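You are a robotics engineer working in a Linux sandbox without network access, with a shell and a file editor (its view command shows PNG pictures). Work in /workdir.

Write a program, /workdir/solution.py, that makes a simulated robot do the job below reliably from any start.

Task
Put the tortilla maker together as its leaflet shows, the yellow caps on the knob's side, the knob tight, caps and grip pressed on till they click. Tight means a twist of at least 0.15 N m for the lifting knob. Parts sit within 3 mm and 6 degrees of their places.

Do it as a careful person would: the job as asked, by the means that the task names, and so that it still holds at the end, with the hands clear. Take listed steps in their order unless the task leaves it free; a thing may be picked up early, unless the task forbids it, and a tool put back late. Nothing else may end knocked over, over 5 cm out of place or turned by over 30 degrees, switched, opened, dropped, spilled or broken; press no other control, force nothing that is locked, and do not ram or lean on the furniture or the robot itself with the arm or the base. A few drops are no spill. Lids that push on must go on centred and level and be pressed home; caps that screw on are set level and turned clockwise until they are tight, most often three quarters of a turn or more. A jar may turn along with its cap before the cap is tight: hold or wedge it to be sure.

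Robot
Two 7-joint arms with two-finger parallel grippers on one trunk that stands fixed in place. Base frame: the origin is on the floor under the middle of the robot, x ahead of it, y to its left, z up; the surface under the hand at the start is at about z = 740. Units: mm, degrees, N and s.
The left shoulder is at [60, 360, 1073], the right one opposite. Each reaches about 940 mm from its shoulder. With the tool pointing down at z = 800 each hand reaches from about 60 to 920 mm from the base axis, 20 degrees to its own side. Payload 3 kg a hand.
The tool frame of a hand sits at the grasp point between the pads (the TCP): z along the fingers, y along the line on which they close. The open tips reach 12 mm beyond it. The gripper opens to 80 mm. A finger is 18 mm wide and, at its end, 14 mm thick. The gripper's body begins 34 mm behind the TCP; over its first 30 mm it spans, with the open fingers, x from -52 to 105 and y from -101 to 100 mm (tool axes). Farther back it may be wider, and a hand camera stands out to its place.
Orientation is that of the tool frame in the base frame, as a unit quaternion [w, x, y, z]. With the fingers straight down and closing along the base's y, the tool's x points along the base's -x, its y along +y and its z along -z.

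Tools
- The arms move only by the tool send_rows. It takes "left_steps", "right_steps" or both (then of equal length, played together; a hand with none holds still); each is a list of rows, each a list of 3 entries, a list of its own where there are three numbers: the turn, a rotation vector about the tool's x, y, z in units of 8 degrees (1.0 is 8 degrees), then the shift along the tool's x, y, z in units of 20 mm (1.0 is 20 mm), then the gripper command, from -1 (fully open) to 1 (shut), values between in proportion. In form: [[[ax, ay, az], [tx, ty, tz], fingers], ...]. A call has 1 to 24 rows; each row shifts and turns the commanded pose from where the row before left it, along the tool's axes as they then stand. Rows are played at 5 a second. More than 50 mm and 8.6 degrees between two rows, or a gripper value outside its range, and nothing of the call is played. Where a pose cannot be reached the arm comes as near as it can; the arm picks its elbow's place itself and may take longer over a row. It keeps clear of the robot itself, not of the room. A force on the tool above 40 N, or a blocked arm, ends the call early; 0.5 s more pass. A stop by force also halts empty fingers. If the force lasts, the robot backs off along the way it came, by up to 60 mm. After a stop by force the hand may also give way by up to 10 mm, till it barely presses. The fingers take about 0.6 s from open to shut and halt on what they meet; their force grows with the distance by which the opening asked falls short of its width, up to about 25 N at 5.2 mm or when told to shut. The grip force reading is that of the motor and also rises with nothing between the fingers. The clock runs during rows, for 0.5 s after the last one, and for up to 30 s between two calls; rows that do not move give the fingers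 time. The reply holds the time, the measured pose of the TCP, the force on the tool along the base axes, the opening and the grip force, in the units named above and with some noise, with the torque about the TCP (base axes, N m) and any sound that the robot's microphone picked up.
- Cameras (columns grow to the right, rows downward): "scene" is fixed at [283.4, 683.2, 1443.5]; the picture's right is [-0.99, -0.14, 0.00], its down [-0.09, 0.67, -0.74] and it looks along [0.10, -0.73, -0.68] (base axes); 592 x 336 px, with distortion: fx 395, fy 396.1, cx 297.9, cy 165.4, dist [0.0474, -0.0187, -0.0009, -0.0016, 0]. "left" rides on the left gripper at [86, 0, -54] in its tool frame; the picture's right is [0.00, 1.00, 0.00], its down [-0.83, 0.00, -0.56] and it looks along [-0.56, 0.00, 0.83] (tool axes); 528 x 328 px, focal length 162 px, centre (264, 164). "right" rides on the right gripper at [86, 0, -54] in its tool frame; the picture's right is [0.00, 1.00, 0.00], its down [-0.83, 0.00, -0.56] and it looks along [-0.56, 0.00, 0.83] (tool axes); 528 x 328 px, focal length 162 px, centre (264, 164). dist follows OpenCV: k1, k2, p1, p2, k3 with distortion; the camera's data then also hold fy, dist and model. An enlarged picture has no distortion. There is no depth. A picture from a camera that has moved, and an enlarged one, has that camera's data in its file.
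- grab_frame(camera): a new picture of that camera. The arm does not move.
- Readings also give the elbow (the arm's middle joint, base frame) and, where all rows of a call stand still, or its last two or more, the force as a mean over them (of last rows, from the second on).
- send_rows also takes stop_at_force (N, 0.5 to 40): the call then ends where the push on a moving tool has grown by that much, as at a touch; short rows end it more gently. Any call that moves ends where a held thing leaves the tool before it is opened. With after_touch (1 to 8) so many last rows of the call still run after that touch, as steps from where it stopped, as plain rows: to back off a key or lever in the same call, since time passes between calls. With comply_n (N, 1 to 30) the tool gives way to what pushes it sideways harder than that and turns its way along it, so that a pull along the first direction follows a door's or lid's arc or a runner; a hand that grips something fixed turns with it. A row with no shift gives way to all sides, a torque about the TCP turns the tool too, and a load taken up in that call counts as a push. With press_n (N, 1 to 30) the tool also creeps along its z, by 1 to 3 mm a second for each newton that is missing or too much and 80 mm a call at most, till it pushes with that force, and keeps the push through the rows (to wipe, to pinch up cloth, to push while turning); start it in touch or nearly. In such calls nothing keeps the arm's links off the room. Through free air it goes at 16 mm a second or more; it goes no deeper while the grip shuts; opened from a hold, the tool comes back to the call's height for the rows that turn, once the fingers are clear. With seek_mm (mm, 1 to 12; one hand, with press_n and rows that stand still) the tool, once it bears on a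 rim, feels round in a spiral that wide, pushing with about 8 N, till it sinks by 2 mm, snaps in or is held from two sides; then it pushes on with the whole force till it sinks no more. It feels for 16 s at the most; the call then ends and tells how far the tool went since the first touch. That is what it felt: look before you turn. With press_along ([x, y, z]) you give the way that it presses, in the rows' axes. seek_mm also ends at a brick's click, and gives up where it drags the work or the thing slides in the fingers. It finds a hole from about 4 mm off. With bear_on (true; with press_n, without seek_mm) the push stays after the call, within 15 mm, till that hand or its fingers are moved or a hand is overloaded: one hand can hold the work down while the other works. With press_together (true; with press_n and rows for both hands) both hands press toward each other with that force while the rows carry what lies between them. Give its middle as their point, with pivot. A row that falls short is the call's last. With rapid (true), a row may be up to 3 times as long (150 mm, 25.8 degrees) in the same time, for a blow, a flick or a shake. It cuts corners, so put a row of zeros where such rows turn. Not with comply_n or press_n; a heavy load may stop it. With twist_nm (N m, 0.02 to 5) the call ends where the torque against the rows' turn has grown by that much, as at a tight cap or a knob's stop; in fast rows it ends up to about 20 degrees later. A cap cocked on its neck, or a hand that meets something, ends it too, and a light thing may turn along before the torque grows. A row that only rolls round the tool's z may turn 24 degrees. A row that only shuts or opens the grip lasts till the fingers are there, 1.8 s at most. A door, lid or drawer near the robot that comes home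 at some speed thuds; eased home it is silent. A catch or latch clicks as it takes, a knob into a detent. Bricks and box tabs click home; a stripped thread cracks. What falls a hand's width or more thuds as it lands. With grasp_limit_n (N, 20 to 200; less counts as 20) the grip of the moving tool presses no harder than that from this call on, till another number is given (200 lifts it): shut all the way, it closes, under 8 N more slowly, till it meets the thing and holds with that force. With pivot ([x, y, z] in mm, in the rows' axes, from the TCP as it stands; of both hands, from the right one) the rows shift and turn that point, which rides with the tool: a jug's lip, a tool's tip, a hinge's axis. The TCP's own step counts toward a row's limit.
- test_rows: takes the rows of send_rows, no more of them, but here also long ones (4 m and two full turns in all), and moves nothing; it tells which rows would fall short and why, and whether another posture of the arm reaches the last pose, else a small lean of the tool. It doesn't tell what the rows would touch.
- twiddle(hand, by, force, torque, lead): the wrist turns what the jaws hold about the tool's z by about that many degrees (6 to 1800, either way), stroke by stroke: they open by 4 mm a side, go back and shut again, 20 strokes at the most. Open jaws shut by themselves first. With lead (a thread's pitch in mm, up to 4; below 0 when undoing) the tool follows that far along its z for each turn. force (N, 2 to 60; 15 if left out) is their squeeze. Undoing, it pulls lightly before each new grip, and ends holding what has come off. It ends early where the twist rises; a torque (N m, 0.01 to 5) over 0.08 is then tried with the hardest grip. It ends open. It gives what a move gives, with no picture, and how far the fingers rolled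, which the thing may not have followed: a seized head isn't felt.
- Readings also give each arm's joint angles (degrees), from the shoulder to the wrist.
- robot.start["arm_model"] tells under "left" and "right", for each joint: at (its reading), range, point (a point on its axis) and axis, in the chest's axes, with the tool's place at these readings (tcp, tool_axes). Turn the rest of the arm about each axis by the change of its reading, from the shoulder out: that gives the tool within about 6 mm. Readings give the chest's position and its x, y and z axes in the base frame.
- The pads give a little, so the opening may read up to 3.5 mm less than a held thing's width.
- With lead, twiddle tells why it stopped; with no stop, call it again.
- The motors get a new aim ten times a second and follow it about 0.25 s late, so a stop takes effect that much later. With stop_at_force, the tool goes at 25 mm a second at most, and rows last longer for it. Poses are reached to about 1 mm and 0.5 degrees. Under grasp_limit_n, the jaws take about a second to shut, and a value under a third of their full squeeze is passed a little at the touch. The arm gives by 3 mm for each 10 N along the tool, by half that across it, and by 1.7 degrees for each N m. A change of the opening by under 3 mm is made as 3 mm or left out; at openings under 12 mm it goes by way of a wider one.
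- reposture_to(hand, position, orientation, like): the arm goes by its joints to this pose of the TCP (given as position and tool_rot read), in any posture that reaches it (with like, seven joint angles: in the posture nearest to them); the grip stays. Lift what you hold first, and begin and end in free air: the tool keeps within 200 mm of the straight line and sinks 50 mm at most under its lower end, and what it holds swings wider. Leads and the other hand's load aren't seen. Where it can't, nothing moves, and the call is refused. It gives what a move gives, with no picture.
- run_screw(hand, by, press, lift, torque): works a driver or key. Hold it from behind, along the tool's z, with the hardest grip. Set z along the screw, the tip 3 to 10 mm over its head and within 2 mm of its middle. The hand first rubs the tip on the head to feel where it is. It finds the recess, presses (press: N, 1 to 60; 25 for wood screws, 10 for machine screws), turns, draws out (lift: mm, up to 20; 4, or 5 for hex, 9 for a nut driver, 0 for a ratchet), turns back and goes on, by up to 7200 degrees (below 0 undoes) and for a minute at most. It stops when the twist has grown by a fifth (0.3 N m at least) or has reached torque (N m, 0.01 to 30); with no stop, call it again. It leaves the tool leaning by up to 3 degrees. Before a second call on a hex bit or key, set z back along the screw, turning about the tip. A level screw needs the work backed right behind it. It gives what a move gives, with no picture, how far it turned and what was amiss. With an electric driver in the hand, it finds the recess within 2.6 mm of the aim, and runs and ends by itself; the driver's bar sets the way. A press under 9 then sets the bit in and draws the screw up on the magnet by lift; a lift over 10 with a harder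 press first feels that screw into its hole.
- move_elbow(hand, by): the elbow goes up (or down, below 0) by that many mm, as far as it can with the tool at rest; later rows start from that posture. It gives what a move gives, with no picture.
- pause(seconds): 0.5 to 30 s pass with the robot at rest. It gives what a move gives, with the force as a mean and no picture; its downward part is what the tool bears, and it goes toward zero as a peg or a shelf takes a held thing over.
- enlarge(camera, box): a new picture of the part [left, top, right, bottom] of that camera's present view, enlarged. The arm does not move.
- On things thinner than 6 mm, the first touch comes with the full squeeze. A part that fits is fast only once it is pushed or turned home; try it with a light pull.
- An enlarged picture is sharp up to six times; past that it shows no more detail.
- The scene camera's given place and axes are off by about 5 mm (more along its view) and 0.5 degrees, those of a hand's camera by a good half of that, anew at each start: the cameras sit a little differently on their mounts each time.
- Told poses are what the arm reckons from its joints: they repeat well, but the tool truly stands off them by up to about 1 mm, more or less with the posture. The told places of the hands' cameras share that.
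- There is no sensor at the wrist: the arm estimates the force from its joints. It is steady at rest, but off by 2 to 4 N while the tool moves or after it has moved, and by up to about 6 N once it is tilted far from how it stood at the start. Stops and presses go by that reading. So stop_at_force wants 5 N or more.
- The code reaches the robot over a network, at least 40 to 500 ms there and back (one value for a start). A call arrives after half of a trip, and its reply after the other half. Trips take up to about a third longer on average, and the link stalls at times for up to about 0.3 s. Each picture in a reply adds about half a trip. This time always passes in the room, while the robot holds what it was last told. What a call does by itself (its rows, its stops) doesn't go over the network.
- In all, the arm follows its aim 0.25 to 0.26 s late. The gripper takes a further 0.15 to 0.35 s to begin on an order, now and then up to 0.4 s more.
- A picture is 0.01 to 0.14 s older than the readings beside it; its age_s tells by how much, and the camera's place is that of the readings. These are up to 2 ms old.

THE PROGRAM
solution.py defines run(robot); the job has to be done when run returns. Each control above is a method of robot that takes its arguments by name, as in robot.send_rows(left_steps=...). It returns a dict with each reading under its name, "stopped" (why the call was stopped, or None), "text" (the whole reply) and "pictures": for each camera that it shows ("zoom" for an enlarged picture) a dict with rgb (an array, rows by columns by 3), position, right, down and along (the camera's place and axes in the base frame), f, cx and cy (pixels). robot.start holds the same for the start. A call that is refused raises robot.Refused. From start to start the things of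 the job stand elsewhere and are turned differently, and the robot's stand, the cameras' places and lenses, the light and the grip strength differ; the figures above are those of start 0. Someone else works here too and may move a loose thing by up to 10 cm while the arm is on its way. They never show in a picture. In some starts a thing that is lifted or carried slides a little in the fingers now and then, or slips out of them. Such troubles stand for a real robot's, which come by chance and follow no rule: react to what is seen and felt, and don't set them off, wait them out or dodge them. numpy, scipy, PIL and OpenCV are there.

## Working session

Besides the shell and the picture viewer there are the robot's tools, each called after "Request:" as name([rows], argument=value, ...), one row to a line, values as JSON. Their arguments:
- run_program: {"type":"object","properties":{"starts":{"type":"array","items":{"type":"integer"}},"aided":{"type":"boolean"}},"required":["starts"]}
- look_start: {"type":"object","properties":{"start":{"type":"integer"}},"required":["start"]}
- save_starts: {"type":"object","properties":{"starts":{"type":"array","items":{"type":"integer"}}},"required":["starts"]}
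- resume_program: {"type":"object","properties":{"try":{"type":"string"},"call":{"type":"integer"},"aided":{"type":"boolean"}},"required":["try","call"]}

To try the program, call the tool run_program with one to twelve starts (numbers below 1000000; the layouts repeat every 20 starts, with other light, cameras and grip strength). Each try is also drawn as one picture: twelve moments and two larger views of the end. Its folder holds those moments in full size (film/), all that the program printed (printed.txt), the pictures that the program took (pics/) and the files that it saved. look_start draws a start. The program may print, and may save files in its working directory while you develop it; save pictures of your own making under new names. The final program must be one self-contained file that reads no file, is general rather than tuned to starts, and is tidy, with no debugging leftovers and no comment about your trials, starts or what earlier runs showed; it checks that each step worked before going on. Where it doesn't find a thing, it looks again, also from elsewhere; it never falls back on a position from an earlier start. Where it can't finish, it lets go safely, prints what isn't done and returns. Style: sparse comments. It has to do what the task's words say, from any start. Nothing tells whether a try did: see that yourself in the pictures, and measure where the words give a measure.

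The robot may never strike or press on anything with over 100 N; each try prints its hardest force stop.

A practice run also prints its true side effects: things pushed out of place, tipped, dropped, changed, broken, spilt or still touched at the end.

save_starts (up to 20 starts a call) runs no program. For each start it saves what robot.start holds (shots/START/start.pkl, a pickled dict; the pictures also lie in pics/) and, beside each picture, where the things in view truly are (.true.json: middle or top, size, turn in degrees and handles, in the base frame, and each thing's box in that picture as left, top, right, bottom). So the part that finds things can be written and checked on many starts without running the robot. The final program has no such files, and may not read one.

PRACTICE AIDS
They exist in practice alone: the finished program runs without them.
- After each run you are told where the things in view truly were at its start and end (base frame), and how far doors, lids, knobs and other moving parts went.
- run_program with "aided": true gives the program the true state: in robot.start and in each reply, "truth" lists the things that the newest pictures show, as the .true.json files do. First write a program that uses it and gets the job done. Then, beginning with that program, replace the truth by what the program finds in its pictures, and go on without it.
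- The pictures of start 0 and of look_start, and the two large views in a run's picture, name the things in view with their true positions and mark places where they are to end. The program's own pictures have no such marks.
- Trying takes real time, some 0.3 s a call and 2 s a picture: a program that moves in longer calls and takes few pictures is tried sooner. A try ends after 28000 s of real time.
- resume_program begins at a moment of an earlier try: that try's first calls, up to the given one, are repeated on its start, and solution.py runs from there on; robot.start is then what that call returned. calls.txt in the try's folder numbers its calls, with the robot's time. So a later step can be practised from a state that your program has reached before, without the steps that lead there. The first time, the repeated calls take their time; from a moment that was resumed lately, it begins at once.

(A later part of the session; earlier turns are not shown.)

```bash
cd /workdir && cat src/d_vision.py && cat src/i_skill.py
```

```text
# ---------------------------------------------------------------- pictures and edge fits

def told_pose(picture):
    return frame(picture["position"], [picture["right"], picture["down"], picture["along"]])


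def contrast(slope, dark_side):
    light = slope.mean(-1)
    strength = np.sqrt(light ** 2 + 2 * ((slope - light[..., None]) ** 2).sum(-1))
    return np.where(dark_side * light < 0, 0.25 * strength, strength)


class View:
    def __init__(self, picture, pose, hand=None):
        self.pose = pose
        self.hand = hand
        self.screens = hand.solids[:7] if hand else []
        self.tint = None  # the table's colour to this camera
        self.f = picture["f"]
        self.centre = np.array([picture["cx"], picture["cy"]]) - 0.5
        self.rgb = np.asarray(picture["rgb"])
        self.smooth = cv2.GaussianBlur(self.rgb.astype(np.float32), (0, 0), 0.7)

    def project(self, points):
        p = apply(inv(self.pose), points)
        return p[..., :2] / np.maximum(p[..., 2:], 1) * self.f + self.centre

    def inside(self, uv, margin=2):
        return ((uv >= margin) & (uv <= np.array(self.rgb.shape[1::-1]) - 1 - margin)).all(-1)

    def cover(self, pieces, margin):
        """The pixels on which these convex sets of points fall."""
        mask = np.zeros(self.rgb.shape[:2], np.uint8)
        for points in pieces:
            points = points[apply(inv(self.pose), points)[:, 2] > 8]
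            if len(points):
                cv2.fillConvexPoly(mask, cv2.convexHull(self.project(points).round().astype(np.int32)), 1)
        return cv2.dilate(mask, None, iterations=margin) > 0

    def chroma(self):
        return -np.diff(np.log(self.smooth + 3), axis=2)

    def mask(self, colour):
        warmth, yellowness = np.moveaxis(self.chroma - self.tint, 2, 0)
        redness, light = warmth - 0.52 * yellowness, self.smooth[..., 1]
        grey = (warmth + yellowness < -0.22) & (np.abs(redness) < 0.12)
        if colour == "shade":
            reach = int(self.f / 30) * 2 + 1
            return (light < 0.75 * cv2.morphologyEx(light, cv2.MORPH_CLOSE, np.ones((reach, reach)))) & ~grey & (np.abs(redness + 0.03) < 0.1)
        table = (np.abs(redness) < 0.07) & (np.abs(warmth + yellowness) < 0.17)
        return {"table": table, "other": ~table | (light < 60),
                "walnut": (redness > 0.07) & (redness < 0.3), "red": redness > 0.35, "yellow": redness < -0.13,
                "white": grey & (light > 85), "steel": grey | (light < 60) & (warmth < 0.08),
                "vivid": np.abs(redness) > 0.09}[colour]

    def outline(self, shape, T, screens=()):
        """Rows and body-frame points of the shape's edges that show in this picture."""
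        eye = self.pose[:3, 3]
        rows, points = shape.seen_from(apply(inv(T), eye))
        world = apply(T, points)
        keep = self.inside(self.project(world), 4)
        keep[keep] = ~hidden(world[keep], eye, self.screens + list(screens))
        return rows[keep], points[keep]

    def trace(self, shape, T, reach, screens=()):
        """Finds, across each visible edge and up to reach mm from it, the nearest strong step."""
        rows, points = self.outline(shape, T, screens)
        if not len(rows):
            return None
        edges = shape.edges[rows]
        world = apply(T, points)
        uv = self.project(world)
        run = self.project(apply(T, points + 0.1 * edges[:, 3:6])) - uv
        normal = unit(run)[:, ::-1] * (-1, 1)
        size = apply(inv(self.pose), world)[:, 2] / self.f
        width = np.maximum(reach / size, 1.5)
        pitch = max(0.5, np.median(width) / 24)
        steps = np.arange(-int(width.max() / pitch) - 4, int(width.max() / pitch) + 5) * pitch
        spread = np.linspace(-10, 10, 5) * np.clip(size, 0.6, 2)[:, None]
        grid = uv[:, None, None] + spread[:, :, None, None] * run[:, None, None] + steps[:, None] * normal[:, None, None]
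        strips = cv2.remap(self.smooth, grid.reshape(len(rows), -1, 2).astype(np.float32), None, cv2.INTER_LINEAR,
                           borderMode=cv2.BORDER_REPLICATE).reshape(len(rows), 5, -1, 3).mean(1)
        strips /= strips.mean(1, keepdims=True) + 25
        k = max(1, round(1 / pitch))
        slope, steps = strips[:, 2 * k:] - strips[:, :-2 * k], steps[k:-k]
        strength = contrast(slope, edges[:, 13:14])
        left, mid, right = strength[:, :-2], strength[:, 1:-1], strength[:, 2:]
        worth = np.sqrt(mid) * (mid >= left) * (mid > right) * np.exp(-(steps[1:-1] / width[:, None]) ** 2)
        pick = np.arange(len(rows)), worth.argmax(1)
        left, mid, right = left[pick], mid[pick], right[pick]
        offset = steps[1:-1][pick[1]] + pitch * np.clip((right - left) / (4 * mid - 2 * left - 2 * right + 1e-9), -1, 1)
        sure = np.clip((mid - 0.025) / 0.075, 0, 1) * (worth.max(1) > 0.03)
        return {"view": self, "rows": rows, "points": points, "normal": normal, "size": size, "sure": sure,
                "weight": edges[:, 14], "found": uv + offset[:, None] * normal, "offset": offset, "width": width}


def sweep(views, shape, T, moves, blur, screens=()):
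    """How well the edges of the shape at T fall on the pictures' edges after each of the moves."""
    total, count = np.zeros(len(moves)), 1e-9
    for view in views:
        rows, points = view.outline(shape, T, screens)
        if len(rows) < 6:
            continue
        thin = slice(None, None, len(rows) // 150 + 1)
        edges, world = shape.edges[rows][thin], apply(T, points[thin])
        sigma = blur * view.f / np.linalg.norm(world.mean(0) - view.pose[:3, 3])
        image = cv2.GaussianBlur(np.log(view.smooth + 25), (0, 0), max(sigma, 0.5))
        ends = np.stack([world, world + edges[:, 3:6] @ T[:3, :3].T])
        uv, ahead = view.project(np.einsum("mij,knj->kmni", moves[:, :3, :3], ends) + moves[:, None, :3, 3])
        across = unit(ahead - uv)[..., ::-1] * (-1, 1) * max(sigma, 1)
        a, b = (cv2.remap(image, (uv + s * across).astype(np.float32), None, cv2.INTER_LINEAR,
                          borderMode=cv2.BORDER_REPLICATE) for s in (1, -1))
        strength = contrast(a - b, edges[:, 13]) * view.inside(uv)
        total += strength / (strength + 0.15) @ edges[:, 14]
        count += edges[:, 14].sum()
    return total / count


def moves_about(axes, *ranges):
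    """All combinations of shifts along and turns about the axes."""
    v = np.stack(np.meshgrid(*ranges), -1).reshape(-1, 6)
    moves = np.tile(np.eye(4), (len(v), 1, 1))
    moves[:, :3, :3], moves[:, :3, 3] = Rotation.from_rotvec(v[:, 3:], degrees=True).as_matrix(), v[:, :3]
    return axes @ moves @ inv(axes)


def span(limit, step):
    return np.arange(-limit, limit + step / 2, step)


def misses(traces, T):
    """Distances, in pixels, from the shape's edges to the steps that were found."""
    return np.concatenate([np.sum((t["view"].project(apply(T, t["points"])) - t["found"]) * t["normal"], 1)
                           for t in traces])


def gather(traces, key):
    return np.concatenate([t[key] for t in traces])


def robust_step(residual, x, sigma, traces, rounds=4):
    """Gauss-Newton step with outliers faded out and a prior of spread sigma about zero."""
    r0 = residual(x)
    free = np.flatnonzero(sigma)
    J = np.stack([(residual(x + 1e-3 * np.eye(len(x))[k]) - r0) / 1e-3 for k in free], 1)
    trust = gather(traces, "sure") * gather(traces, "weight")
    width = gather(traces, "width")
    prior = np.diag(1 / sigma[free] ** 2)
    dx = np.zeros(len(free))
    for scale in np.linspace(0.7, 0.3, rounds):
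        w = trust / (1 + ((r0 + J @ dx) / (scale * width)) ** 2) ** 2 / np.maximum(1, width / 3) ** 2
        dx = -np.linalg.solve(J.T @ (J * w[:, None]) + prior, J.T @ (w * r0) + prior @ x[free])
    x = x.copy()
    x[free] += dx
    return x


def trace_all(views, shape, T, reach, screens=()):
    return [t for t in (v.trace(shape, T, reach, screens) for v in views) if t]


def support(views, shape, T, screens=(), tolerance=0.6):
    """The share of the shape's visible edges that the pictures bear out."""
    traces = trace_all(views, shape, T, 1.5 * tolerance, screens)
    if not traces or len(gather(traces, "rows")) < 8:
        return 0.0
    close = np.abs(gather(traces, "offset")) < np.maximum(tolerance / gather(traces, "size"), 1.0)
    return float(np.average(close * gather(traces, "sure"), weights=gather(traces, "weight")))


def fit(views, shape, T, sigma, reaches=(4, 2, 1, 0.5), screens=(), axes=None):
    """Moves the shape onto its edges. sigma is its freedom along and about the axes (default: the base's)."""
    axes = shift(apply(T, shape.skin.mean(0))) if axes is None else axes
    rest = inv(axes) @ T
    x = np.zeros(6)
    for reach in reaches:
        traces = trace_all(views, shape, axes @ motion(x) @ rest, reach, screens)
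        if traces:
            x = robust_step(lambda v: misses(traces, axes @ motion(v) @ rest), x, np.array(sigma, float), traces)
    T = axes @ motion(x) @ rest
    return T, support(views, shape, T, screens, max(0.6, 0.6 * reaches[-1]))


# ---------------------------------------------------------------- handling parts

SPIRAL = np.array([0.3 * np.sqrt(k) * np.array([0, np.sin(2.4 * k), np.cos(2.4 * k)]) for k in range(18)])


def inspect(arm, thing):
    """Measures a loose part from close by, and makes sure that it and its neighbours are where they were."""
    world = arm.world
    arm.rest()
    if forget_moved(world, [arm.look(box=(0, 0, 1, 1))], thing.middle):
        raise Failed("something has been moved")
    views = [arm.look(thing.points)]
    level = grounded(thing)
    start, freedom = (thing.pose, (3, 3, 0.7, 0.5, 0.5, 3)) if level is None else (level, FLAT)
    others = [] if thing.kind in SPURS else LOOKALIKES.get(thing.kind, [])
    fits = [refit(world, views, thing, freedom, start=start @ other) for other in [UPRIGHT] + others]
    shown = lambda T: thing.shape.edges[views[0].outline(thing.shape, T, screens_for(thing, world.things))[0], 14].sum()
    T, score = max([(fits[0][0], fits[0][1] + 0.03)] + fits[1:], key=lambda r: (r[1] - 0.4) * shown(r[0]))
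    log("inspect", thing.kind, [(round(s, 2), round(shown(U))) for U, s in fits], T[:3, 3] - thing.pose[:3, 3], angle(T, thing.pose))  # DEV
    same, thing.pose = alike(thing.kind, T, thing.pose, 5, 7), T
    if score < (0.45 if same else 0.75):
        world.forget(thing)
    if score < 0.45 or not same:
        raise Failed(f"the {thing.kind} does not lie as it did")


def close_on(thing, grasp, loose=True):
    arm, world = grasp.arm, grasp.arm.world
    log("take", thing.kind, arm.side, thing.middle, grasp.cost, rotvec(grasp.tool))  # DEV
    thing.pose = grasp.start
    world.misses.append((arm, thing.pose @ grasp.tool))
    arm.other.park()
    arm.fingers(grasp.width + SLACK)
    arm.travel(raised(backed(thing.pose @ grasp.tool, 25), 25))
    if loose:
        inspect(arm, thing)
    arm.go(backed(thing.pose @ grasp.tool, 25), 60)
    left = advance(arm, 25 * arm.aim[:3, 2], 9, 25)
    if left < 2.5 or advance(arm, left * arm.aim[:3, 2], 9, 8) < 3:
        arm.fingers(0)
    log("closed", arm.gap, arm.read("grasp_force"), arm.read("force"))  # DEV
    if not -4 < arm.gap - grasp.width < 2:
        if loose:
            world.forget(thing)
        raise Failed(f"the fingers missed the {thing.kind}")
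    world.misses.pop()


def take(thing, grasp):
    arm = grasp.arm
    close_on(thing, grasp)
    arm.held, arm.hold, arm.entry, arm.origin = thing, inv(arm.aim) @ thing.pose, None, thing.pose
    arm.go(raised(arm.aim, 30), 50)
    arm.rest()
    see_held(arm)


def release(arm, width):
    thing, arm.held = arm.held, None
    if thing:
        thing.pose = arm.pose @ arm.hold
    arm.fingers(width + SLACK)
    arm.go(backed(arm.aim, 25), 60)
    arm.go(raised(arm.aim, 25), 100)


def see_base(world, views):
    """Measures the base with its posts. The more of it the plate hides, the more of its pose is taken as known."""
    base, firm = world.base, [t for t in world.assembly if t.kind in ("base", "short post", "tall post")]
    others, freedom = [t for t in world.things if t not in firm], (3, 3, 2, 0.3, 0.3, 3)
    for plate in world.all("plate"):
        freedom = FLAT if plate.seated else freedom if plate in world.around() else (3, 3, 0, 0, 0, 0)
    start = shift(*base.pose[:2, 3], np.median(world.heights)) @ turn(Z, heading(base.pose[:3, 0]))
    T, score = refit(world, views, joined(firm), freedom, start=start, known=others)
    if score < 0.45:
        raise Failed("the base is not where it was")
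    if freedom[2]:
        world.heights.append(T[2, 3])
    world.carry(T @ inv(base.pose))


def align(arm, seat, gap, focus=None, anchor=None):
    """Brings the held part to the gap before its seat, seeing both in the same pictures.

    anchor is the mating part, a point on it, and where that point belongs on the base."""
    world, thing = arm.world, arm.held
    for limit in (1, 1, 1, 1.5, 2):
        arm.rest()
        thing.pose = arm.pose @ arm.hold
        close = [] if focus is None else [near(apply(thing.pose, focus), 26)]
        views = [arm.look(points) for points in [world.base.points, thing.points] + close]
        see_held(arm, views[1:])
        see_base(world, views)
        goal = world.base.pose @ seat @ inv(arm.hold)
        if anchor:
            mate, point, place = anchor
            seen = refit(world, views, mate, (1, 1, 0, 0, 0, 0.3))[0]
            error = apply(inv(world.base.pose) @ seen, point) - place
            goal = shift(world.base.pose[:3, :3] @ (error - error @ unit(gap) * unit(gap))) @ goal
            log("anchor", apply(inv(world.base.pose) @ seen, point) - place)  # DEV
        if arm.room(goal) < -0.5 or arm.chain.solve(goal, passes=1)[0] is None:
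            raise Failed(f"the {thing.kind} has slid too far in the fingers")
        T = shift(world.base.pose[:3, :3] @ gap) @ goal
        settled = distance(T, arm.aim) < 1.3 * limit and angle(T, arm.aim) < limit ** 2
        log("align", thing.kind, "daim", T[:3, 3] - arm.aim[:3, 3], angle(T, arm.aim), "hold", arm.hold[:3, 3], "base", world.base.pose[:3, 3], rotvec(world.base.pose))  # DEV
        arm.go(T, 30, stop_at_force=10)
        if settled:
            return
    raise Failed(f"the {thing.kind} does not hold still")


def advance(arm, way, force, speed=15):
    """Moves till the push has grown by the force. Returns how much of the way is left."""
    start = arm.pose
    offset = arm.aim @ inv(start)
    if arm.line(shift(way) @ arm.aim, speed, stop_at_force=force):
        arm.aim = offset @ arm.pose
    left = float((start[:3, 3] + way - arm.pose[:3, 3]) @ unit(way))
    log("advance", way, "moved", arm.pose[:3, 3] - start[:3, 3], "left", left, arm.read("force"), bool(arm.world.state["stopped"]))  # DEV
    return left


def lower(arm, drop, force, short=2.7):
    """Lowers the held part till it is at most so far short, trying a little aside where it catches."""
    goal = raised(arm.aim, -drop)
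    for aside in 1.4 * np.roll(SPIRAL[:14], -1, axis=1):
        if aside.any():
            arm.line(shift(aside + drop * Z) @ goal, 10)
        if (drop := advance(arm, -drop * Z, force, 20 if drop > 15 else 9)) < short:
            return
    raise Failed(f"the {arm.held.kind} does not go down into its place")


def press(arm, direction, force, rows=4, **options):
    start = arm.pose  # DEV
    along = (direction @ arm.pose[:3, :3]).tolist()
    arm.world.play({arm: [arm.aim] * rows}, press_n=force, press_along=along, **options)
    log("press", options, "moved", arm.pose[:3, 3] - start[:3, 3], arm.read("force"), brief(arm.world.state))  # DEV


def check_seat(arm, thing, seat, limit=3.0, turn_limit=4.0):
    """Looks whether a part that has been let go lies in its seat."""
    world = arm.world
    arm.rest()
    views = [arm.look(world.base.points), arm.look(thing.points)]
    see_base(world, views)
    thing.pose, score = refit(world, views, thing, (2, 2, 2, 2, 2, 2))
    goal = world.base.pose @ seat
    thing.seated = False  # DEV
    log("check", thing.kind, score, apply(inv(world.base.pose), thing.middle) - apply(seat, thing.shape.middle), rotvec(inv(goal) @ thing.pose))  # DEV
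    if score < 0.45 or not alike(thing.kind, thing.pose, goal, limit, turn_limit):
        raise Failed(f"the {thing.kind} is not in its place")
    thing.seated = True


def set_down(arm, grasp):
    arm.travel(raised(grasp.goal, 25) @ inv(arm.hold))
    arm.rest()
    see_held(arm)
    arm.go(raised(grasp.goal, 6) @ inv(arm.hold), 40)
    advance(arm, -7.5 * Z, 6, 10)
    release(arm, grasp.width)


def best_of(plans):
    return min(((thing, plan) for thing, plan in plans if plan), key=lambda p: p[1].cost, default=(None, None))


def plan_clearing(world, things):
    """A loose part that keeps the hands from one of these, and a way to move it off."""
    others = [t for t in world.around() if t.kind in GRASPS and not t.seated]
    for thing, other in itertools.product(things, others):
        if other is not thing and other.clearance(thing.points) < 40 and picks(world, thing, [other]):
            if grasp := plan_stopover(world, None, other, picks(world, other)):
                return other, grasp
    return None, None


def ways_out(world, thing):
    """The best level shifts that take a part into the open, each with its worth."""
    points, others = thing.points, world.around([thing])
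    room = lambda way: min([t.clearance(points + way + 3 * Z) for t in others] + [((points + way)[:, :2] - world.area[0]).min()])
    ways = [length * turn(Z, a)[:3, 0] for length in (15, 30, 45, 70) for a in range(0, 360, 15)]
    ways = [way for way in ways if all(room(k / 8 * way) > min(room(0), 2) - 1.5 for k in range(1, 9))]
    return sorted(((way, min(room(way), 32) - np.linalg.norm(way) / 10) for way in ways), key=lambda w: -w[1])[:16]


def rake(world, thing):
    """Frees a low part that the fingers can't get around: pushes it from behind, or else draws it under the fingertips."""
    middle, options = thing.middle * (1, 1, 0), []
    points = thing.points - middle
    foot, top = points[:, 2].min(), points[np.linalg.norm(points[:, :2], axis=1) < 20, 2].max()
    for (way, worth), arm, yaw, pitch in itertools.product(ways_out(world, thing), world.arms.values(), range(0, 360, 30), (0, 12, -12)):
        behind = (points @ unit(way)).min() - (23 if yaw % 180 else 14)
        for ahead, height, cost in ((behind, foot + 5, 3 * bool(yaw % 90)), (0, top + 2, 10), (5, top + 2, 14)):
            T = backed(pinch(middle + ahead * unit(way) + height * Z, heading(way) + yaw, pitch), 11)
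            options.append((cost + abs(pitch) / 4 - worth, arm, T, way, height > top))
    for _, arm, T, way, on_top in sorted(options, key=lambda o: o[0]):
        if all(arm.effort(shift(step) @ T, 0, [thing]) < 7 for step in (0 * Z, way, way / 2, 40 * Z)):
            log("rake", thing.kind, thing.middle, way, on_top, arm.side, T[:3, 3], rotvec(T))  # DEV
            arm.other.park()
            arm.fingers(0)
            arm.travel(raised(T, 30))
            advance(arm, -(30 + 6 * on_top) * Z, 6, 12)
            arm.line(raised(arm.aim, -2 * on_top), 10)
            arm.line(shift(way) @ arm.aim, 20, stop_at_force=14 if on_top else 7)
            return arm.go(raised(arm.aim, 45), 60)


def fetch(world, task):
    """Picks up a part and brings it before one of its seats. Returns the grasp and that seat."""
    for _ in range(5):
        on_base = [t for t in world.loose(task.kind) if world.base.is_within(25, np.r_[t.middle[:2], TABLE])]
        options = {thing: picks(world, thing) for thing in on_base or world.loose(task.kind)}
        thing, grasp = best_of((t, plan_placing(world, task, t, grasps)) for t, grasps in options.items())
        limit = grasp.cost - 3 if grasp else np.inf
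        moved, move = best_of((t, plan_stopover(world, task, t, grasps, limit)) for t, grasps in options.items() if grasps and limit > 10)
        if not grasp and not move:
            moved, move = plan_clearing(world, options)
        if move:
            take(moved, move)
            set_down(move.arm, move)
        elif grasp:
            seat = inv(world.base.pose) @ grasp.goal
            take(thing, grasp)
            grasp.arm.travel(world.base.pose @ shift(task.entry) @ seat @ inv(grasp.arm.hold))
            grasp.arm.entry = grasp.arm.aim
            return grasp, seat
        else:
            break
    for thing, grasps in options.items():
        if not grasps and np.ptp(thing.points[:, 2]) < 50:
            rake(world, thing)
        world.forget(thing)
    raise Failed(f"no way to bring the {task.kind} to its place" if options else f"the {task.kind} is nowhere to be seen")
```

```bash
cd /workdir && ls runs | tail -14; for r in 042_start123 042_start104; do echo == $r; grep -n "true_up\|CHECKPOINT 1[0-9]\|FAILED\|check_seat\|seat" runs/$r/log.txt | cut -c1-170 | tail -50; done; ls runs/042_start123/pics | wc -l
```

```text
041_start118
042_start100
042_start101
042_start102
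042_start104
042_start105
042_start109
042_start111
042_start113
042_start114
042_start119
042_start123
042_start126
plan
== 042_start123
30:      grasp, seat = fetch(world, Task("liner", [shift(0, 0, 20)], 25 * Z))
121:[360 484s r780] true_up plate 0.84 [-0.2  -0.89 -0.  ] [ 0.37 -0.68  0.  ]
125:[373 504s r800] true_up plate 0.81 [ 0.44 -0.2   0.  ] [ 0.01 -0.35  0.  ]
155:[442 576s r891] CHECKPOINT 10
174:[620 857s r1324] CHECKPOINT 11
175:[624 863s r1331] true_up plate 0.85 [2.1  0.36 0.  ] [-1.56 -0.89  0.  ]
179:[639 884s r1358] true_up plate 0.83 [0.23 0.06 0.  ] [0.17 0.04 0.  ]
180:[639 884s r1358] CHECKPOINT 12
190:[672 928s r1410] CHECKPOINT 13
191:[676 935s r1419] true_up lever 0.80 [0.07 2.3  0.  ] [-0.53  2.3   0.  ]
195:[692 956s r1446] true_up lever 0.80 [0.67 0.01 0.  ] [0.1  0.01 0.  ]
292:[841 1109s r1768] FAILED Failed('the pin does not go through') 
297:      thread_pin(grasp.arm, pin, seat)
306:[908 1186s r1849] true_up lever 0.79 [3.2 1.2 0. ] [2.74 1.2  0.  ]
310:[922 1208s r1873] true_up lever 0.74 [ 0.29 -0.19  0.  ] [ 0.79 -0.19  0.  ]
400:[1049 1330s r2126] FAILED Failed('the pin does not go through') 
405:      thread_pin(grasp.arm, pin, seat)
414:[1116 1403s r2188] true_up lever 0.75 [3.28 0.8  0.  ] [2.71 0.8  0.  ]
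418:[1132 1424s r2211] true_up lever 0.79 [-0.25 -0.1   0.  ] [ 1.41 -0.11  0.  ]
422:[1148 1444s r2235] true_up lever 0.78 [ 0.25 -0.41  0.  ] [ 1.48 -0.41  0.  ]
426:[1164 1464s r2262] true_up lever 0.79 [-0.85 -0.17  0.  ] [ 1.43 -0.18  0.  ]
430:[1177 1482s r2277] true_up lever 0.79 [ 0.39 -0.56  0.  ] [ 0.83 -0.56  0.  ]
521:[1307 1604s r2537] FAILED Failed('the pin does not go through') 
526:      thread_pin(grasp.arm, pin, seat)
535:[1373 1681s r2612] true_up lever 0.74 [3.38 0.38 0.  ] [2.7  0.38 0.  ]
539:[1389 1706s r2643] true_up lever 0.84 [0.17 0.16 0.  ] [0.45 0.16 0.  ]
625:[1514 1826s r2907] FAILED Failed('the pin does not go through') 
630:      thread_pin(grasp.arm, pin, seat)
639:[1581 1902s r2981] true_up lever 0.75 [3.52 0.98 0.  ] [2.66 0.98 0.  ]
643:[1597 1922s r3012] true_up lever 0.78 [-0.03  0.76  0.  ] [1.37 0.75 0.  ]
647:[1609 1938s r3031] true_up lever 0.79 [-0.2  -0.87  0.  ] [ 1.17 -0.88  0.  ]
651:[1625 1959s r3059] true_up lever 0.79 [ 0.01 -0.42  0.  ] [-0.96 -0.42  0.  ]
737:[1748 2077s r3312] FAILED Failed('the pin does not go through') 
742:      thread_pin(grasp.arm, pin, seat)
751:[1815 2171s r3417] true_up lever 0.73 [3.19 0.99 0.  ] [2.64 0.99 0.  ]
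755:[1831 2196s r3450] true_up lever 0.83 [-0.05  0.08  0.  ] [1.57 0.07 0.  ]
759:[1844 2217s r3474] true_up lever 0.85 [-0.25 -1.34  0.  ] [ 1.3  -1.35  0.  ]
763:[1860 2241s r3506] true_up lever 0.84 [0.49 0.76 0.  ] [1.68 0.76 0.  ]
767:[1876 2265s r3535] true_up lever 0.83 [-0.5  -0.26  0.  ] [ 1.56 -0.27  0.  ]
862:[2013 2395s r3810] FAILED Failed('the pin does not go through') 
867:      thread_pin(grasp.arm, pin, seat)
876:[2080 2490s r3905] true_up lever 0.74 [3.27 0.03 0.  ] [2.72 0.03 0.  ]
880:[2096 2510s r3932] true_up lever 0.80 [-0.71 -0.17  0.  ] [ 1.3  -0.18  0.  ]
884:[2109 2528s r3952] true_up lever 0.79 [0.82 0.1  0.  ] [0.97 0.1  0.  ]
972:[2234 2645s r4167] FAILED Failed('the pin does not go through') 
977:      thread_pin(grasp.arm, pin, seat)
986:[2301 2740s r4262] true_up lever 0.76 [3.28 1.59 0.  ] [2.78 1.59 0.  ]
990:[2314 2758s r4278] true_up lever 0.77 [0.48 0.15 0.  ] [1.03 0.15 0.  ]
1080:[2443 2882s r4551] FAILED Failed('the pin does not go through') 
1085:      thread_pin(grasp.arm, pin, seat)
== 042_start104
62:[208 260s r484] FAILED Failed('the tall post slipped out of the fingers') 
67:      grasp, seat = fetch(world, Task(kind, [hole @ twin for hole in holes for twin in twins(kind)], 36 * Z, (0, 0, 18)))
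70:      grasp.arm.travel(world.base.pose @ shift(task.entry) @ seat @ inv(grasp.arm.hold))
110:[322 398s r684] FAILED Failed('the tall post slipped out of the fingers') 
115:      grasp, seat = fetch(world, Task(kind, [hole @ twin for hole in holes for twin in twins(kind)], 36 * Z, (0, 0, 18)))
174:[475 565s r884] true_up plate 0.89 [-1.25 -1.14 -0.  ] [-1.45 -1.21  0.  ]
178:[491 584s r908] true_up plate 0.91 [ 0.27 -0.43  0.  ] [ 0.27 -0.43 -0.  ]
266:[608 683s r1150] FAILED Failed('the pin does not go through') 
271:      thread_pin(grasp.arm, pin, seat)
281:[675 744s r1220] true_up plate 0.76 [ 2.11 -1.24  0.  ] [ 0.95 -1.65  0.  ]
285:[692 766s r1248] true_up plate 0.87 [-0.56 -1.    0.  ] [-0.48 -0.97  0.  ]
289:[705 782s r1266] true_up plate 0.83 [ 0.41 -0.22  0.  ] [-0.25 -0.46  0.  ]
327:[777 845s r1390] CHECKPOINT 10
341:[940 1052s r1750] CHECKPOINT 11
342:[944 1058s r1756] true_up plate 0.79 [ 1.99 -0.76  0.  ] [-0.59 -1.66  0.  ]
346:[958 1079s r1778] true_up plate 0.89 [-0.    0.28  0.  ] [-0.59  0.07  0.  ]
347:[958 1079s r1778] CHECKPOINT 12
359:[990 1115s r1825] CHECKPOINT 13
360:[994 1122s r1836] true_up lever 0.70 [-1.37  0.87  0.  ] [-0.69  0.87  0.  ]
364:[1010 1140s r1863] true_up lever 0.81 [ 0.23 -0.    0.  ] [-1.75 -0.01  0.  ]
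368:[1026 1158s r1887] true_up lever 0.79 [0.83 0.   0.  ] [0.57 0.   0.  ]
457:[1151 1250s r2090] FAILED Failed('the pin does not go through') 
462:      thread_pin(grasp.arm, pin, seat)
471:[1217 1310s r2149] true_up lever 0.75 [ 3.18 -1.64  0.  ] [ 3.11 -1.64  0.  ]
475:[1234 1330s r2169] true_up lever 0.82 [0.67 0.46 0.  ] [0.99 0.45 0.  ]
569:[1366 1427s r2365] FAILED Failed('the pin does not go through') 
574:      thread_pin(grasp.arm, pin, seat)
600:[1370 1436s r2380] FAILED Failed('the pin slipped out of the fingers') 
631:[1429 1488s r2431] true_up lever 0.76 [ 3.29 -0.28  0.  ] [ 3.09 -0.28  0.  ]
635:[1445 1508s r2458] true_up lever 0.78 [-0.99  0.49  0.  ] [-0.66  0.49  0.  ]
723:[1573 1605s r2685] FAILED Failed('the pin does not go through') 
728:      thread_pin(grasp.arm, pin, seat)
737:[1639 1667s r2751] true_up lever 0.92 [ 3.29 -7.17  0.  ] [ 3.1  -7.17  0.  ]
741:[1655 1688s r2778] true_up lever 0.97 [0.65 1.09 0.  ] [-1.03  1.08  0.  ]
745:[1671 1706s r2803] true_up lever 0.96 [-0.13 -0.94  0.  ] [-1.76 -0.94  0.  ]
749:[1687 1724s r2829] true_up lever 0.95 [-0.79  0.51  0.  ] [-0.3   0.51  0.  ]
753:[1703 1742s r2852] true_up lever 0.99 [-0.21 -1.23  0.  ] [-0.34 -1.23  0.  ]
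790:[1777 1808s r2974] FAILED Failed('the pin is not in its place') 
795:      check_seat(grasp.arm, pin, seat)
797:    File "solution.py", line 1702, in check_seat
808:[1842 1863s r3033] CHECKPOINT 14
827:[1888 1926s r3137] CHECKPOINT 15
846:[1928 1974s r3226] CHECKPOINT 16
867:[1973 2040s r3346] CHECKPOINT 17
868:[1977 2046s r3353] true_up lever 0.89 [0.62 0.67 0.  ] [1.55 0.67 0.  ]
872:[1994 2067s r3385] true_up lever 0.98 [0.68 1.22 0.  ] [1.15 1.22 0.  ]
876:[2010 2086s r3412] true_up lever 0.98 [-0.3   0.47  0.  ] [-1.78  0.47  0.  ]
880:[2026 2105s r3437] true_up lever 0.95 [ 0.54 -0.    0.  ] [-1.13 -0.01  0.  ]
2142
```

```bash
cd /workdir && for r in runs/04[12]_*; do echo "$r: $(grep -h 'check lever' $r/log.txt | head -1 | sed 's/.*check lever//' | cut -c1-28) | $(grep -h 'true_up lever' $r/log.txt | head -7 | sed -E 's/.*lever ([0-9.]+) \[ *([-0-9.]+) +([-0-9.]+).*/\1:\3/' | tr '\n' ' ') | P $(grep -h 'true_up plate' $r/log.txt | head -6 | sed -E 's/.*plate ([0-9.]+) \[ *([-0-9.]+) +([-0-9.]+).*/\1:\3/' | tr '\n' ' ')"; done; grep -n "lever\|plate" src/c_parts.py; sed -n 180,191p runs/042_start123/log.txt | cut -c1-200;  sed -n 347,360p runs/042_start104/log.txt | cut -c1-200
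```

```text
runs/041_start103:  0.91 [0.7  1.67 0.34] [-0.6 | 0.90:-1.73 0.80:-0.32 0.78:-0.89 0.81:0.01 0.84:0.24 0.84:0.72 0.81:0.22  | P 0.89:-1.48 0.90:0.21 0.79:0.34 0.75:-0.38 0.75:-0.27 0.75:-0.23 
runs/041_start106:  0.96 [ 0.24 -0.71  0.45] [- | 0.96:-1.68 0.96:-0.14 0.92:-0.25  | P 0.92:-1.34 0.92:-0.47 0.94:0.53 0.95:-0.36 
runs/041_start107:  0.93 [0.26 0.12 0.36] [ 0.2 | 0.92:1.02 0.99:-0.1 0.87:0.43 0.87:1.19 0.89:1.36 0.90:0.52 0.91:0.51  | P 0.86:0.13 0.88:-1.19 0.78:-0.08 
runs/041_start108:  0.89 [ 1.13 -0.23  3.64] [0 | 0.89:1.5 0.91:0.24 0.99:0.31 1.00:0.01 0.99:0.16  | P 0.78:0.4 0.72:-1.47 0.79:-0.2 
runs/041_start110:  0.96 [-0.15  0.35  0.01] [- | 0.99:-0.79 0.98:0.43 0.92:0.6 0.91:-0.39  | P 0.88:-0.71 0.83:-0.27 0.85:-0.07 0.85:-0.16 
runs/041_start112:  0.92 [ 0.25  2.   -0.83] [- | 0.98:1.04 0.98:-0.15 0.95:2.22 0.97:0.01 0.98:0.51 0.97:0.47 0.97:0.41  | P 0.88:-1.32 0.89:-0.2 0.86:-0.5 0.80:-0.49 
runs/041_start115:  0.98 [ 0.3   0.37 -0.01] [- | 0.88:-0.44 0.91:-0.18 0.77:0.84 0.91:-0.08 0.95:-0.23  | P 0.77:0.6 0.76:-0.53 0.71:0.05 0.91:-0.32 0.84:0.35 
runs/041_start116:  0.90 [-0.6  -0.41  0.03] [0 | 0.90:0.19 0.94:1.24 0.94:0.56 0.93:0.29  | P 0.71:-1.51 0.73:-0.5 0.84:-0.83 0.90:-0.04 0.85:-1.02 0.91:0.32 
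runs/041_start117:  0.97 [ 0.46  0.02 -0.5 ] [- | 0.95:-0.87 0.96:-0.2 0.93:0.13 0.91:0.36 0.96:1.47 0.91:1.41 0.95:0.48  | P 0.79:-0.62 0.85:-0.21 0.85:-0.61 0.83:0.36 
runs/041_start118:  0.92 [0.12 0.23 0.3 ] [-0.0 | 0.95:-0.71 0.93:0.25 0.96:2.02 0.98:0.37  | P 0.84:-1.38 0.86:0.6 0.87:-0.17 0.73:-0.41 
runs/042_start100:  0.89 [ 0.27 -0.16 -0.01] [  | 0.93:1.32 0.93:0.05 0.89:1.4 0.95:1.81 0.96:0.61 0.92:-0.23  | P 0.85:-1.52 0.87:-0.43 0.82:0.48 0.86:0.44 
runs/042_start101:  0.90 [-0.42  1.52 -0.4 ] [- | 0.82:-0.16 0.81:-0.32 0.91:1.04 0.97:0.45  | P 0.72:-1.42 0.64:-0.52 0.64:-0.28 0.90:-0.89 0.94:0.12 
runs/042_start102:  0.86 [ 0.09 -0.94  0.21] [  | 0.89:0.14 0.97:1.43 0.94:1.78 0.96:-0.07  | P 0.81:-1.05 0.77:0.8 0.71:-0.25 0.86:-0.93 0.86:-0.24 
runs/042_start104:  0.93 [-0.2   0.93  0.57] [- | 0.70:0.87 0.81:-0. 0.79:0. 0.75:-1.64 0.82:0.46 0.76:-0.28 0.78:0.49  | P 0.89:-1.14 0.91:-0.43 0.76:-1.24 0.87:-1. 0.83:-0.22 0.79:-0.76 
runs/042_start105:  0.97 [-0.52  1.21 -0.1 ] [- | 0.95:1.28 0.96:0.36 0.92:2.48 0.95:1.1 0.94:0.48  | P 0.86:-0.85 0.85:0.08 0.72:0.71 0.87:-0.07 
runs/042_start109:  0.96 [ 0.37  1.75 -0.03] [- | 0.96:0.4 0.90:0.26 0.92:0.66 0.97:0.2  | P 0.81:-1.61 0.76:-0.21 0.80:-0.58 0.86:0.51 0.87:-0.07 
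runs/042_start111:  0.95 [ 0.3   1.16 -1.35] [- | 0.99:0.02 0.91:1.32 0.92:0. 0.96:0.54 0.92:0.6 0.94:0.21  | P 0.92:-0.69 0.93:-0.42 0.78:-0.38 0.84:-0.42 
runs/042_start113:  0.90 [-0.01  0.96  0.39] [  | 0.93:1.32 0.97:0.64 0.95:0.55 0.96:0.94 0.95:-0.08 0.96:0.73 0.93:0.05  | P 0.81:-0.53 0.89:-0.63 0.83:-0.2 0.90:-0.63 0.91:-0.42 
runs/042_start114:  0.93 [ 0.12  1.22 -0.08] [  | 0.94:1.88 0.92:0.85 0.90:0.33 0.93:2.02 0.97:0.45  | P 0.84:-0.45 0.78:-1. 0.88:0.31 
runs/042_start119:  0.98 [ 0.15  0.18 -0.37] [- | 0.96:-0.23 0.95:1.82 0.92:0.68 0.93:-0.36 0.93:-0.33  | P 0.70:-1.98 0.69:0.51 0.68:-0.49 0.91:-0.64 0.90:0.31 
runs/042_start123:  0.94 [ 0.27  2.91 -0.47] [- | 0.80:2.3 0.80:0.01 0.79:1.2 0.74:-0.19 0.75:0.8 0.79:-0.1 0.78:-0.41  | P 0.84:-0.89 0.81:-0.2 0.85:0.36 0.83:0.06 
runs/042_start126:  0.92 [-0.24  1.46 -0.34] [- | 0.97:1.15 0.92:0.49 1.00:1.6 0.85:0.14  | P 0.81:-1.33 0.83:-0.23 0.78:-0.47 0.83:1.51 0.90:-0.21 
40:def plate_shape():
45:def lever_shape():
96:    "plate": plate_shape(), "lever": lever_shape(), "holder": holder_shape(), "leaflet": leaflet_shape(),
109:    if kind == "lever":
[639 884s r1358] CHECKPOINT 12
[639 884s r1360] take lever left [514.59 229.49 750.5 ] 2.94 [127.28 127.28  -0.  ]
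[645 897s r1370] inspect lever [(0.97, 157)] [1.09 0.23 0.  ] 0.03
[647 901s r1372] advance [ -0.   0. -25.] moved [ -0.5  -0.9 -25.5] left -0.50 [-0.7 -1.  -1.4] False
[648 902s r1373] closed 30.00 42.8 [-0.8 -1.  -1.4]
[658 912s r1389] align lever daim [-0.39 -0.45 -8.4 ] 0.23 hold [-4.98  0.05 15.46] base [ 427.09 -115.49  738.67] [ -0.    -0.   -95.24]
[663 916s r1395] align lever daim [-0.47  0.33 -0.01] 0.05 hold [-4.98  0.08 15.45] base [ 426.62 -115.2   738.67] [ -0.    -0.   -95.23]
[665 921s r1400] advance [ -0.  -0. -29.] moved [ -0.2  -0.1 -28.6] left 0.40 [ 1.6 -0.3 -2.8] False
[666 923s r1403] advance [-0. -0. -9.] moved [ 0.1  0.4 -6.1] left 2.90 [ 0.7 -0.7  3.1] False
[672 928s r1410] check lever 0.94 [ 0.27  2.91 -0.47] [-0.94  0.   -0.22]
[672 928s r1410] CHECKPOINT 13
[676 935s r1419] true_up lever 0.80 [0.07 2.3  0.  ] [-0.53  2.3   0.  ]
[958 1079s r1778] CHECKPOINT 12
[958 1079s r1780] take lever left [613.96 279.86 750.5 ] 2.63 [127.28 127.28  -0.  ]
[964 1090s r1788] inspect lever [(0.98, 157)] [1.9  0.33 0.  ] 0.04
[966 1093s r1790] advance [ -0.  -0. -25.] moved [  0.8  -0.3 -24.4] left 0.60 [-1.4  0.2 -1.4] False
[967 1094s r1791] closed 30.00 23.1 [ 1.  -1.3 -1.3]
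[976 1102s r1803] align lever daim [-2.38 -0.06 -8.34] 0.17 hold [-4.97 -0.   15.22] base [535.43 -62.33 738.36] [ -0.    -0.   -94.28]
[981 1105s r1808]    weak fit fit_0981_204_base 0.65
[981 1105s r1808] align lever daim [-0.25  0.76  0.01] 0.36 hold [-4.97 -0.02 15.24] base [535.18 -61.53 738.36] [ -0.    -0.   -94.63]
[983 1109s r1815] advance [ -0.  -0. -29.] moved [  0.1   0.  -28.4] left 0.60 [ 0.1 -0.6 -0.9] False
[984 1111s r1820]   > send_rows stopped in row 5 (left hand): the force on the tool changed by as much as was asked;  now lies on the row's line, as far along as 
[984 1111s r1820] advance [-0. -0. -9.] moved [ 0.7 -0.4 -5.6] left 3.40 [0.1 0.8 1.4] True
[990 1115s r1825] check lever 0.93 [-0.2   0.93  0.57] [-0.99 -0.05 -0.36]
[990 1115s r1825] CHECKPOINT 13
[994 1122s r1836] true_up lever 0.70 [-1.37  0.87  0.  ] [-0.69  0.87  0.  ]
```

```bash
cd /workdir && sed -n 1,100p src/c_parts.py; sed -n 1,134p src/b_shape.py
```

```text
# ---------------------------------------------------------------- the parts
# The base's frame: x toward the notch and the knob, y toward the short posts, z up from the table.

def cross_hole(shape, half, y, z):
    for s in (-1, 1):
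        shape.circle((s * half, y, z), s * X, 4.5, hole=True, weight=1.5)
    return shape


def base_shape():
    shape = Shape(3).cage((-85, -125, 0), (85, 125, 24), skip=(Z, -Z)).block((-85, -125, 0), (85, 125, 20))
    for s in (-1, 1):
        shape.block((-85, s * 71, 0), (85, s * 125, 24)).block((71, s * 16, 0), (85, s * 71, 24))
        shape.line((-85, s * 125, 24), (85, s * 125, 24), Z, s * Y).line((85, s * 16, 24), (85, s * 125, 24), Z, X)
        for t in (-1, 1):
            shape.recess(s * 26 - 7.2, t * 103 - 11.2, s * 26 + 7.2, t * 103 + 11.2, 24, weight=2)
    shape.block((-85, -71, 0), (-71, 71, 24)).line((-85, -125, 24), (-85, 125, 24), Z, -X)
    pocket = [(85, 16), (71, 16), (71, 71), (-71, 71), (-71, -71), (71, -71), (71, -16), (85, -16)]
    for a, b in zip(pocket, pocket[1:]):
        shape.line((*a, 24), (*b, 24), Z, Z, dark=1, weight=0.4)
    return shape.line((85, -16, 20), (85, 16, 20), Z, X, weight=0.4)


def notch_shape():
    """What tells the base's two long sides apart: the notch's walls, and the unbroken rim across from them."""
    shape = Shape(2).line((-71, -13, 22.5), (-71, 13, 22.5), Z, Z)
    return shape.line((73, 16, 22.5), (83, 16, 22.5), Z, Z).line((73, -16, 22.5), (83, -16, 22.5), Z, Z)


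def liner_shape():
    return (Shape(3).sheet((-69.3, -69.3, 0), (69.3, 69.3, 3.8), (X, Y, -X, -Y)).sheet((69.3, -14.8, 0), (98, 14.8, 3.8), (Y, -Y))
            .box((91, -14.5, 3.8), (98, 14.5, 21.7), 0.6, skip=(-Z,)))


def post_shape(height):
    shape = Shape(2).box((-10, -15, 16), (10, 15, height), 0.8).box((-7, -11, 0), (7, 11, 16), 0.3, skip=(Z,))
    return cross_hole(shape, 10, 0, height - 17)


def plate_shape():
    shape = Shape(3).box((-80, -87, 0), (80, 86, 20), 0.8, skip=(-Z,)).box((-14.8, -81, 20), (14.8, 118, 45), 0.8)
    return cross_hole(shape, 14.8, 103, 33).rod((55, -51, 20), Z, 11, 2.5, (False, True))


def lever_shape():
    shape = Shape(3).box((-15, -118, 0), (15, 125, 22), 0.8).rod((0, 125, 11), Y, 24, 7, (False, True))
    return cross_hole(shape, 15, -103, 11)


def holder_shape():
    shape = Shape(4).box((-95, -22, 0), (95, 22, 21), skip=(-Z,))
    for x in (-72, -24, 24, 72):
        shape.recess(x - 8, -12, x + 8, 12, 21)
    return shape


def rest_shape():
    shape = Shape(4).box((-100, -60, 0), (100, 60, 6), skip=(-Z,))
    rails = [(-15, 15, 39, 14, 14)] + [r for y in (-43, -3) for r in ((48, 56, y, 9.5, 10.5), (-62, -20, y, 4.5, 15))]
    for (x0, x1, y, inner, top), s in itertools.product(rails, (-1, 1)):
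        shape.block((x0, y + s * inner, 6), (x1, y + s * (inner + 3), top))
    for kind, T in ON_REST:
        shape.join(SHAPES[kind], T, solid=False)
    return shape


def leaflet_shape():
    """The leaning board, with y along its foot and z up its face."""
    return Shape(6).cage((0, -210, 0), (0.1, 210, 297), skip=(X,)).block((0, -210, 0), (14, 210, 297), 20)


@functools.cache
def hand_shape(opening):
    shape = Shape()
    finger = ((9, 0, 14.4, -5, 11.3), (10, 7, 22, -18, -5), (10.5, 12, 27, -34, -18))
    for s, (half, inner, outer, z0, z1) in itertools.product((-1, 1), finger):
        shape.block((-half, s * (opening / 2 + inner), z0), (half, s * (opening / 2 + outer), z1), 4)
    for lo, hi in (((-20, -101, -60), (20, 101, -34)), ((-30, -103, -140), (30, 103, -60)),
                   ((-52, -19, -87), (-20, 19, -47)), ((68, -16, -87), (107, 16, -47)), ((30, -8, -100), (68, 8, -66))):
        shape.block(lo, hi)
    return shape


def pad_shape(opening):
    """The borders of the dark finger pads, as the hand's own camera sees them."""
    shape, g = Shape(0.8), opening / 2
    for s in (-1, 1):
        for a, b in (((8.79, 9.36, -4), (8.79, 9.36, 9)), ((8.8, 8.1, 10.55), (8.8, 1.8, 10.55)),
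                     ((-8.8, 1.5, -4.56), (-8.8, 7.8, -4.56)), ((-7, 7.975, -5), (7, 7.975, -5))):
            shape.line((a[0], s * (g + a[1]), a[2]), (b[0], s * (g + b[1]), b[2]), X, X, dark=-s)
    return shape


SHAPES = {
    "base": base_shape(), "liner": liner_shape(), "short post": post_shape(66), "tall post": post_shape(90),
    "plate": plate_shape(), "lever": lever_shape(), "holder": holder_shape(), "leaflet": leaflet_shape(),
    "pin": Shape(1.5).rod((1, 0, 0), X, 17, 9).rod((18, 0, 0), X, 72.3, 4, (False, True)).rod((90.3, 0, 0), X, 11, 2.8, (False, True)),
    "cap": Shape(1.2).rod((0, 0, 0), X, 17.4, 8.95).circle((0, 0, 0), -X, 3.85, hole=True, weight=0.5),
    "grip": Shape(2).rod((0, 0, 0), X, 54, 13).circle((0, 0, 0), -X, 8.1, hole=True).circle((60, 0, 0), X, 8.7),
    "knob": Shape(1.5).rod((0, 0, 0), Z, 10, 9.9, (True, False)).rod((0, 0, 14), Z, 10, 14).circle((0, 0, 28), Z, 9, weight=0.3),
# ---------------------------------------------------------------- shapes

class Shape:
    """A rigid body as convex solids plus the edges that a camera can see on it."""

    def __init__(self, step=3.0):
        self.step = step
        self.edges = np.zeros((0, 15))  # point, tangent, two face normals, radius, dark side, weight
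        self.solids = []
        self.pieces = []
        self.skin = np.zeros((0, 3))

    def solid(self, planes, points):
        self.solids.append(planes)
        self.pieces.append(points)
        self.skin = np.vstack(self.pieces)
        self.lo, self.hi = self.skin.min(0), self.skin.max(0)
        self.middle, self.size = (self.lo + self.hi) / 2, np.linalg.norm(self.hi - self.lo)
        self.is_large = self.size > 150
        return self

    def add(self, points, tangents, n1, n2, radius=0.0, dark=0, weight=1.0):
        cols = [np.broadcast_to(a, points.shape) for a in (points, tangents, n1, n2, (radius, dark, weight))]
        self.edges = np.vstack([self.edges, np.hstack(cols)])
        return self

    def line(self, a, b, n1, n2, radius=0.0, dark=0, weight=1.0):
        a, b = np.array(a, float), np.array(b, float)
        count = max(1, round(np.linalg.norm(b - a) / self.step) - 1)
        points = a + np.outer((np.arange(count) + 1) / (count + 1), b - a)
        return self.add(points, unit(b - a), n1, n2, radius, dark, weight)

    def block(self, lo, hi, spacing=9.0):
        lo, hi = np.minimum(lo, hi), np.maximum(lo, hi)
        axes = [np.linspace(a, b, int(np.ceil((b - a) / spacing)) + 1) for a, b in zip(lo, hi)]
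        grid = np.stack(np.meshgrid(*axes), -1).reshape(-1, 3)
        return self.solid(np.c_[np.vstack([np.eye(3), -np.eye(3)]), np.r_[-hi, lo]],
                          grid[((grid == lo) | (grid == hi)).any(1)])

    def cage(self, lo, hi, radius=0.0, skip=()):
        """The edges of a block, but for those of the faces whose normals are in skip."""
        middle, half = np.add(lo, hi) / 2, np.subtract(hi, lo) / 2
        for k, s, t in itertools.product(range(3), (-1, 1), (-1, 1)):
            along, n1, n2 = np.eye(3)[k], s * np.eye(3)[k - 1], t * np.eye(3)[k - 2]
            if not any(max(n1 @ n, n2 @ n) > 0.5 for n in skip):
                c = middle + (n1 + n2) * (half - radius)
                self.line(c - along * half, c + along * half, n1, n2, radius)
        return self

    def box(self, lo, hi, radius=0.0, skip=()):
        return self.cage(lo, hi, radius, skip).block(lo, hi)

    def sheet(self, lo, hi, sides):
        """A thin block, of whose two close edges on each side only the outer one counts."""
        middle, half = np.add(lo, hi) / 2, np.subtract(hi, lo) / 2
        for side, s in itertools.product(sides, (-1, 1)):
            c, along, facing = middle + (side + s * Z) * half, np.cross(Z, side) * half, 0.12 * Z - s * side
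            self.line(c - along, c + along, facing, facing)
        return self.block(lo, hi)

    def recess(self, x0, y0, x1, y1, z, weight=1.0):
        corners = np.array([(x0, y0, z), (x1, y0, z), (x1, y1, z), (x0, y1, z)], float)
        for a, b in zip(corners, np.roll(corners, -1, 0)):
            self.line(a, b, Z, Z, dark=1, weight=weight)
        return self

    def circle(self, centre, normal, radius, hole=False, weight=1.0):
        count = max(16, round(2 * np.pi * radius / self.step))
        a = (np.arange(count) + 0.5) * 2 * np.pi / count
        u = np.roll(normal, 1)
        out = np.outer(np.cos(a), u) + np.outer(np.sin(a), np.cross(normal, u))
        return self.add(np.array(centre) + radius * out, np.cross(normal, out), normal,
                        normal if hole else out, dark=int(hole), weight=weight)

    def rod(self, foot, axis, length, radius, rims=(True, True)):
        foot = np.array(foot, float)
        ends = (foot, foot + axis * length)
        self.line(*ends, 0 * X, 0 * X, radius).line(*ends[::-1], 0 * X, 0 * X, radius)
        for end, sign, shown in zip(ends, (-1, 1), rims):
            if shown:
                self.circle(end, sign * axis, radius)
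        a = np.arange(12) * np.pi / 6
        u = np.roll(axis, 1)
        out = np.outer(np.cos(a), u) + np.outer(np.sin(a), np.cross(axis, u))
        planes = np.c_[np.vstack([out, axis, -axis]), np.r_[-out @ foot - 0.97 * radius, -axis @ ends[1], axis @ foot]]
        rings = [foot + axis * s + radius * out for s in np.linspace(0, length, int(length / 9) + 2)]
        return self.solid(planes, np.vstack(rings))

    def join(self, other, T, solid=True):
        vectors = [other.edges[:, k:k + 3] @ T[:3, :3].T for k in (3, 6, 9)]
        self.edges = np.vstack([self.edges, np.hstack([apply(T, other.edges[:, :3]), *vectors, other.edges[:, 12:]])])
        for planes, points in zip(other.placed(T), other.pieces) if solid else ():
            self.solid(planes, apply(T, points))
        return self

    def placed(self, T):
        back = inv(T)
        return [planes @ back for planes in self.solids]

    def seen_from(self, eye):
        """Rows of the edges that face the eye, and their points on the outline."""
        point, tangent, n1, n2 = (self.edges[:, k:k + 3] for k in (0, 3, 6, 9))
        view = unit(eye - point)
        f1, f2 = np.sum(n1 * view, 1), np.sum(n2 * view, 1)
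        curved = ~n1.any(1)
        across = unit(np.cross(tangent, view))
        across *= np.where(curved | (np.sum(across * (n1 + n2), 1) > 0), 1, -1)[:, None]
        out = np.where((np.minimum(f1, f2) > 0.02)[:, None], unit(n1 + n2), across)
        point = point + out * self.edges[:, 12:13]
        rows = np.flatnonzero((curved | (np.maximum(f1, f2) > 0.12)) & (np.abs(np.sum(tangent * view, 1)) < 0.97))
        rows = rows[~hidden(point[rows], eye, self.solids, -0.5)]
        return rows, point[rows]


def hidden(points, eye, solids, margin=0.0):
    """Which points have one of the solids between them and the eye."""
    out = np.zeros(len(points), bool)
    for planes in solids:
        a = points @ planes[:, :3].T + planes[:, 3] - margin
        b = planes[:, :3] @ eye + planes[:, 3] - margin
        t = a / np.where(a == b, 1e-9, a - b)
        enter = np.where(a > 0, np.where(b > 0, 2, t), 0).max(1)
        leave = np.where((a <= 0) & (b > 0), t, 1).min(1)
        out |= enter < leave
    return out


def clearances(points, solids):
    out = np.full(len(points), 1e3)
    for planes in solids:
        out = np.minimum(out, (planes[:, :3] @ points.T + planes[:, 3:]).max(0))
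    return out
```

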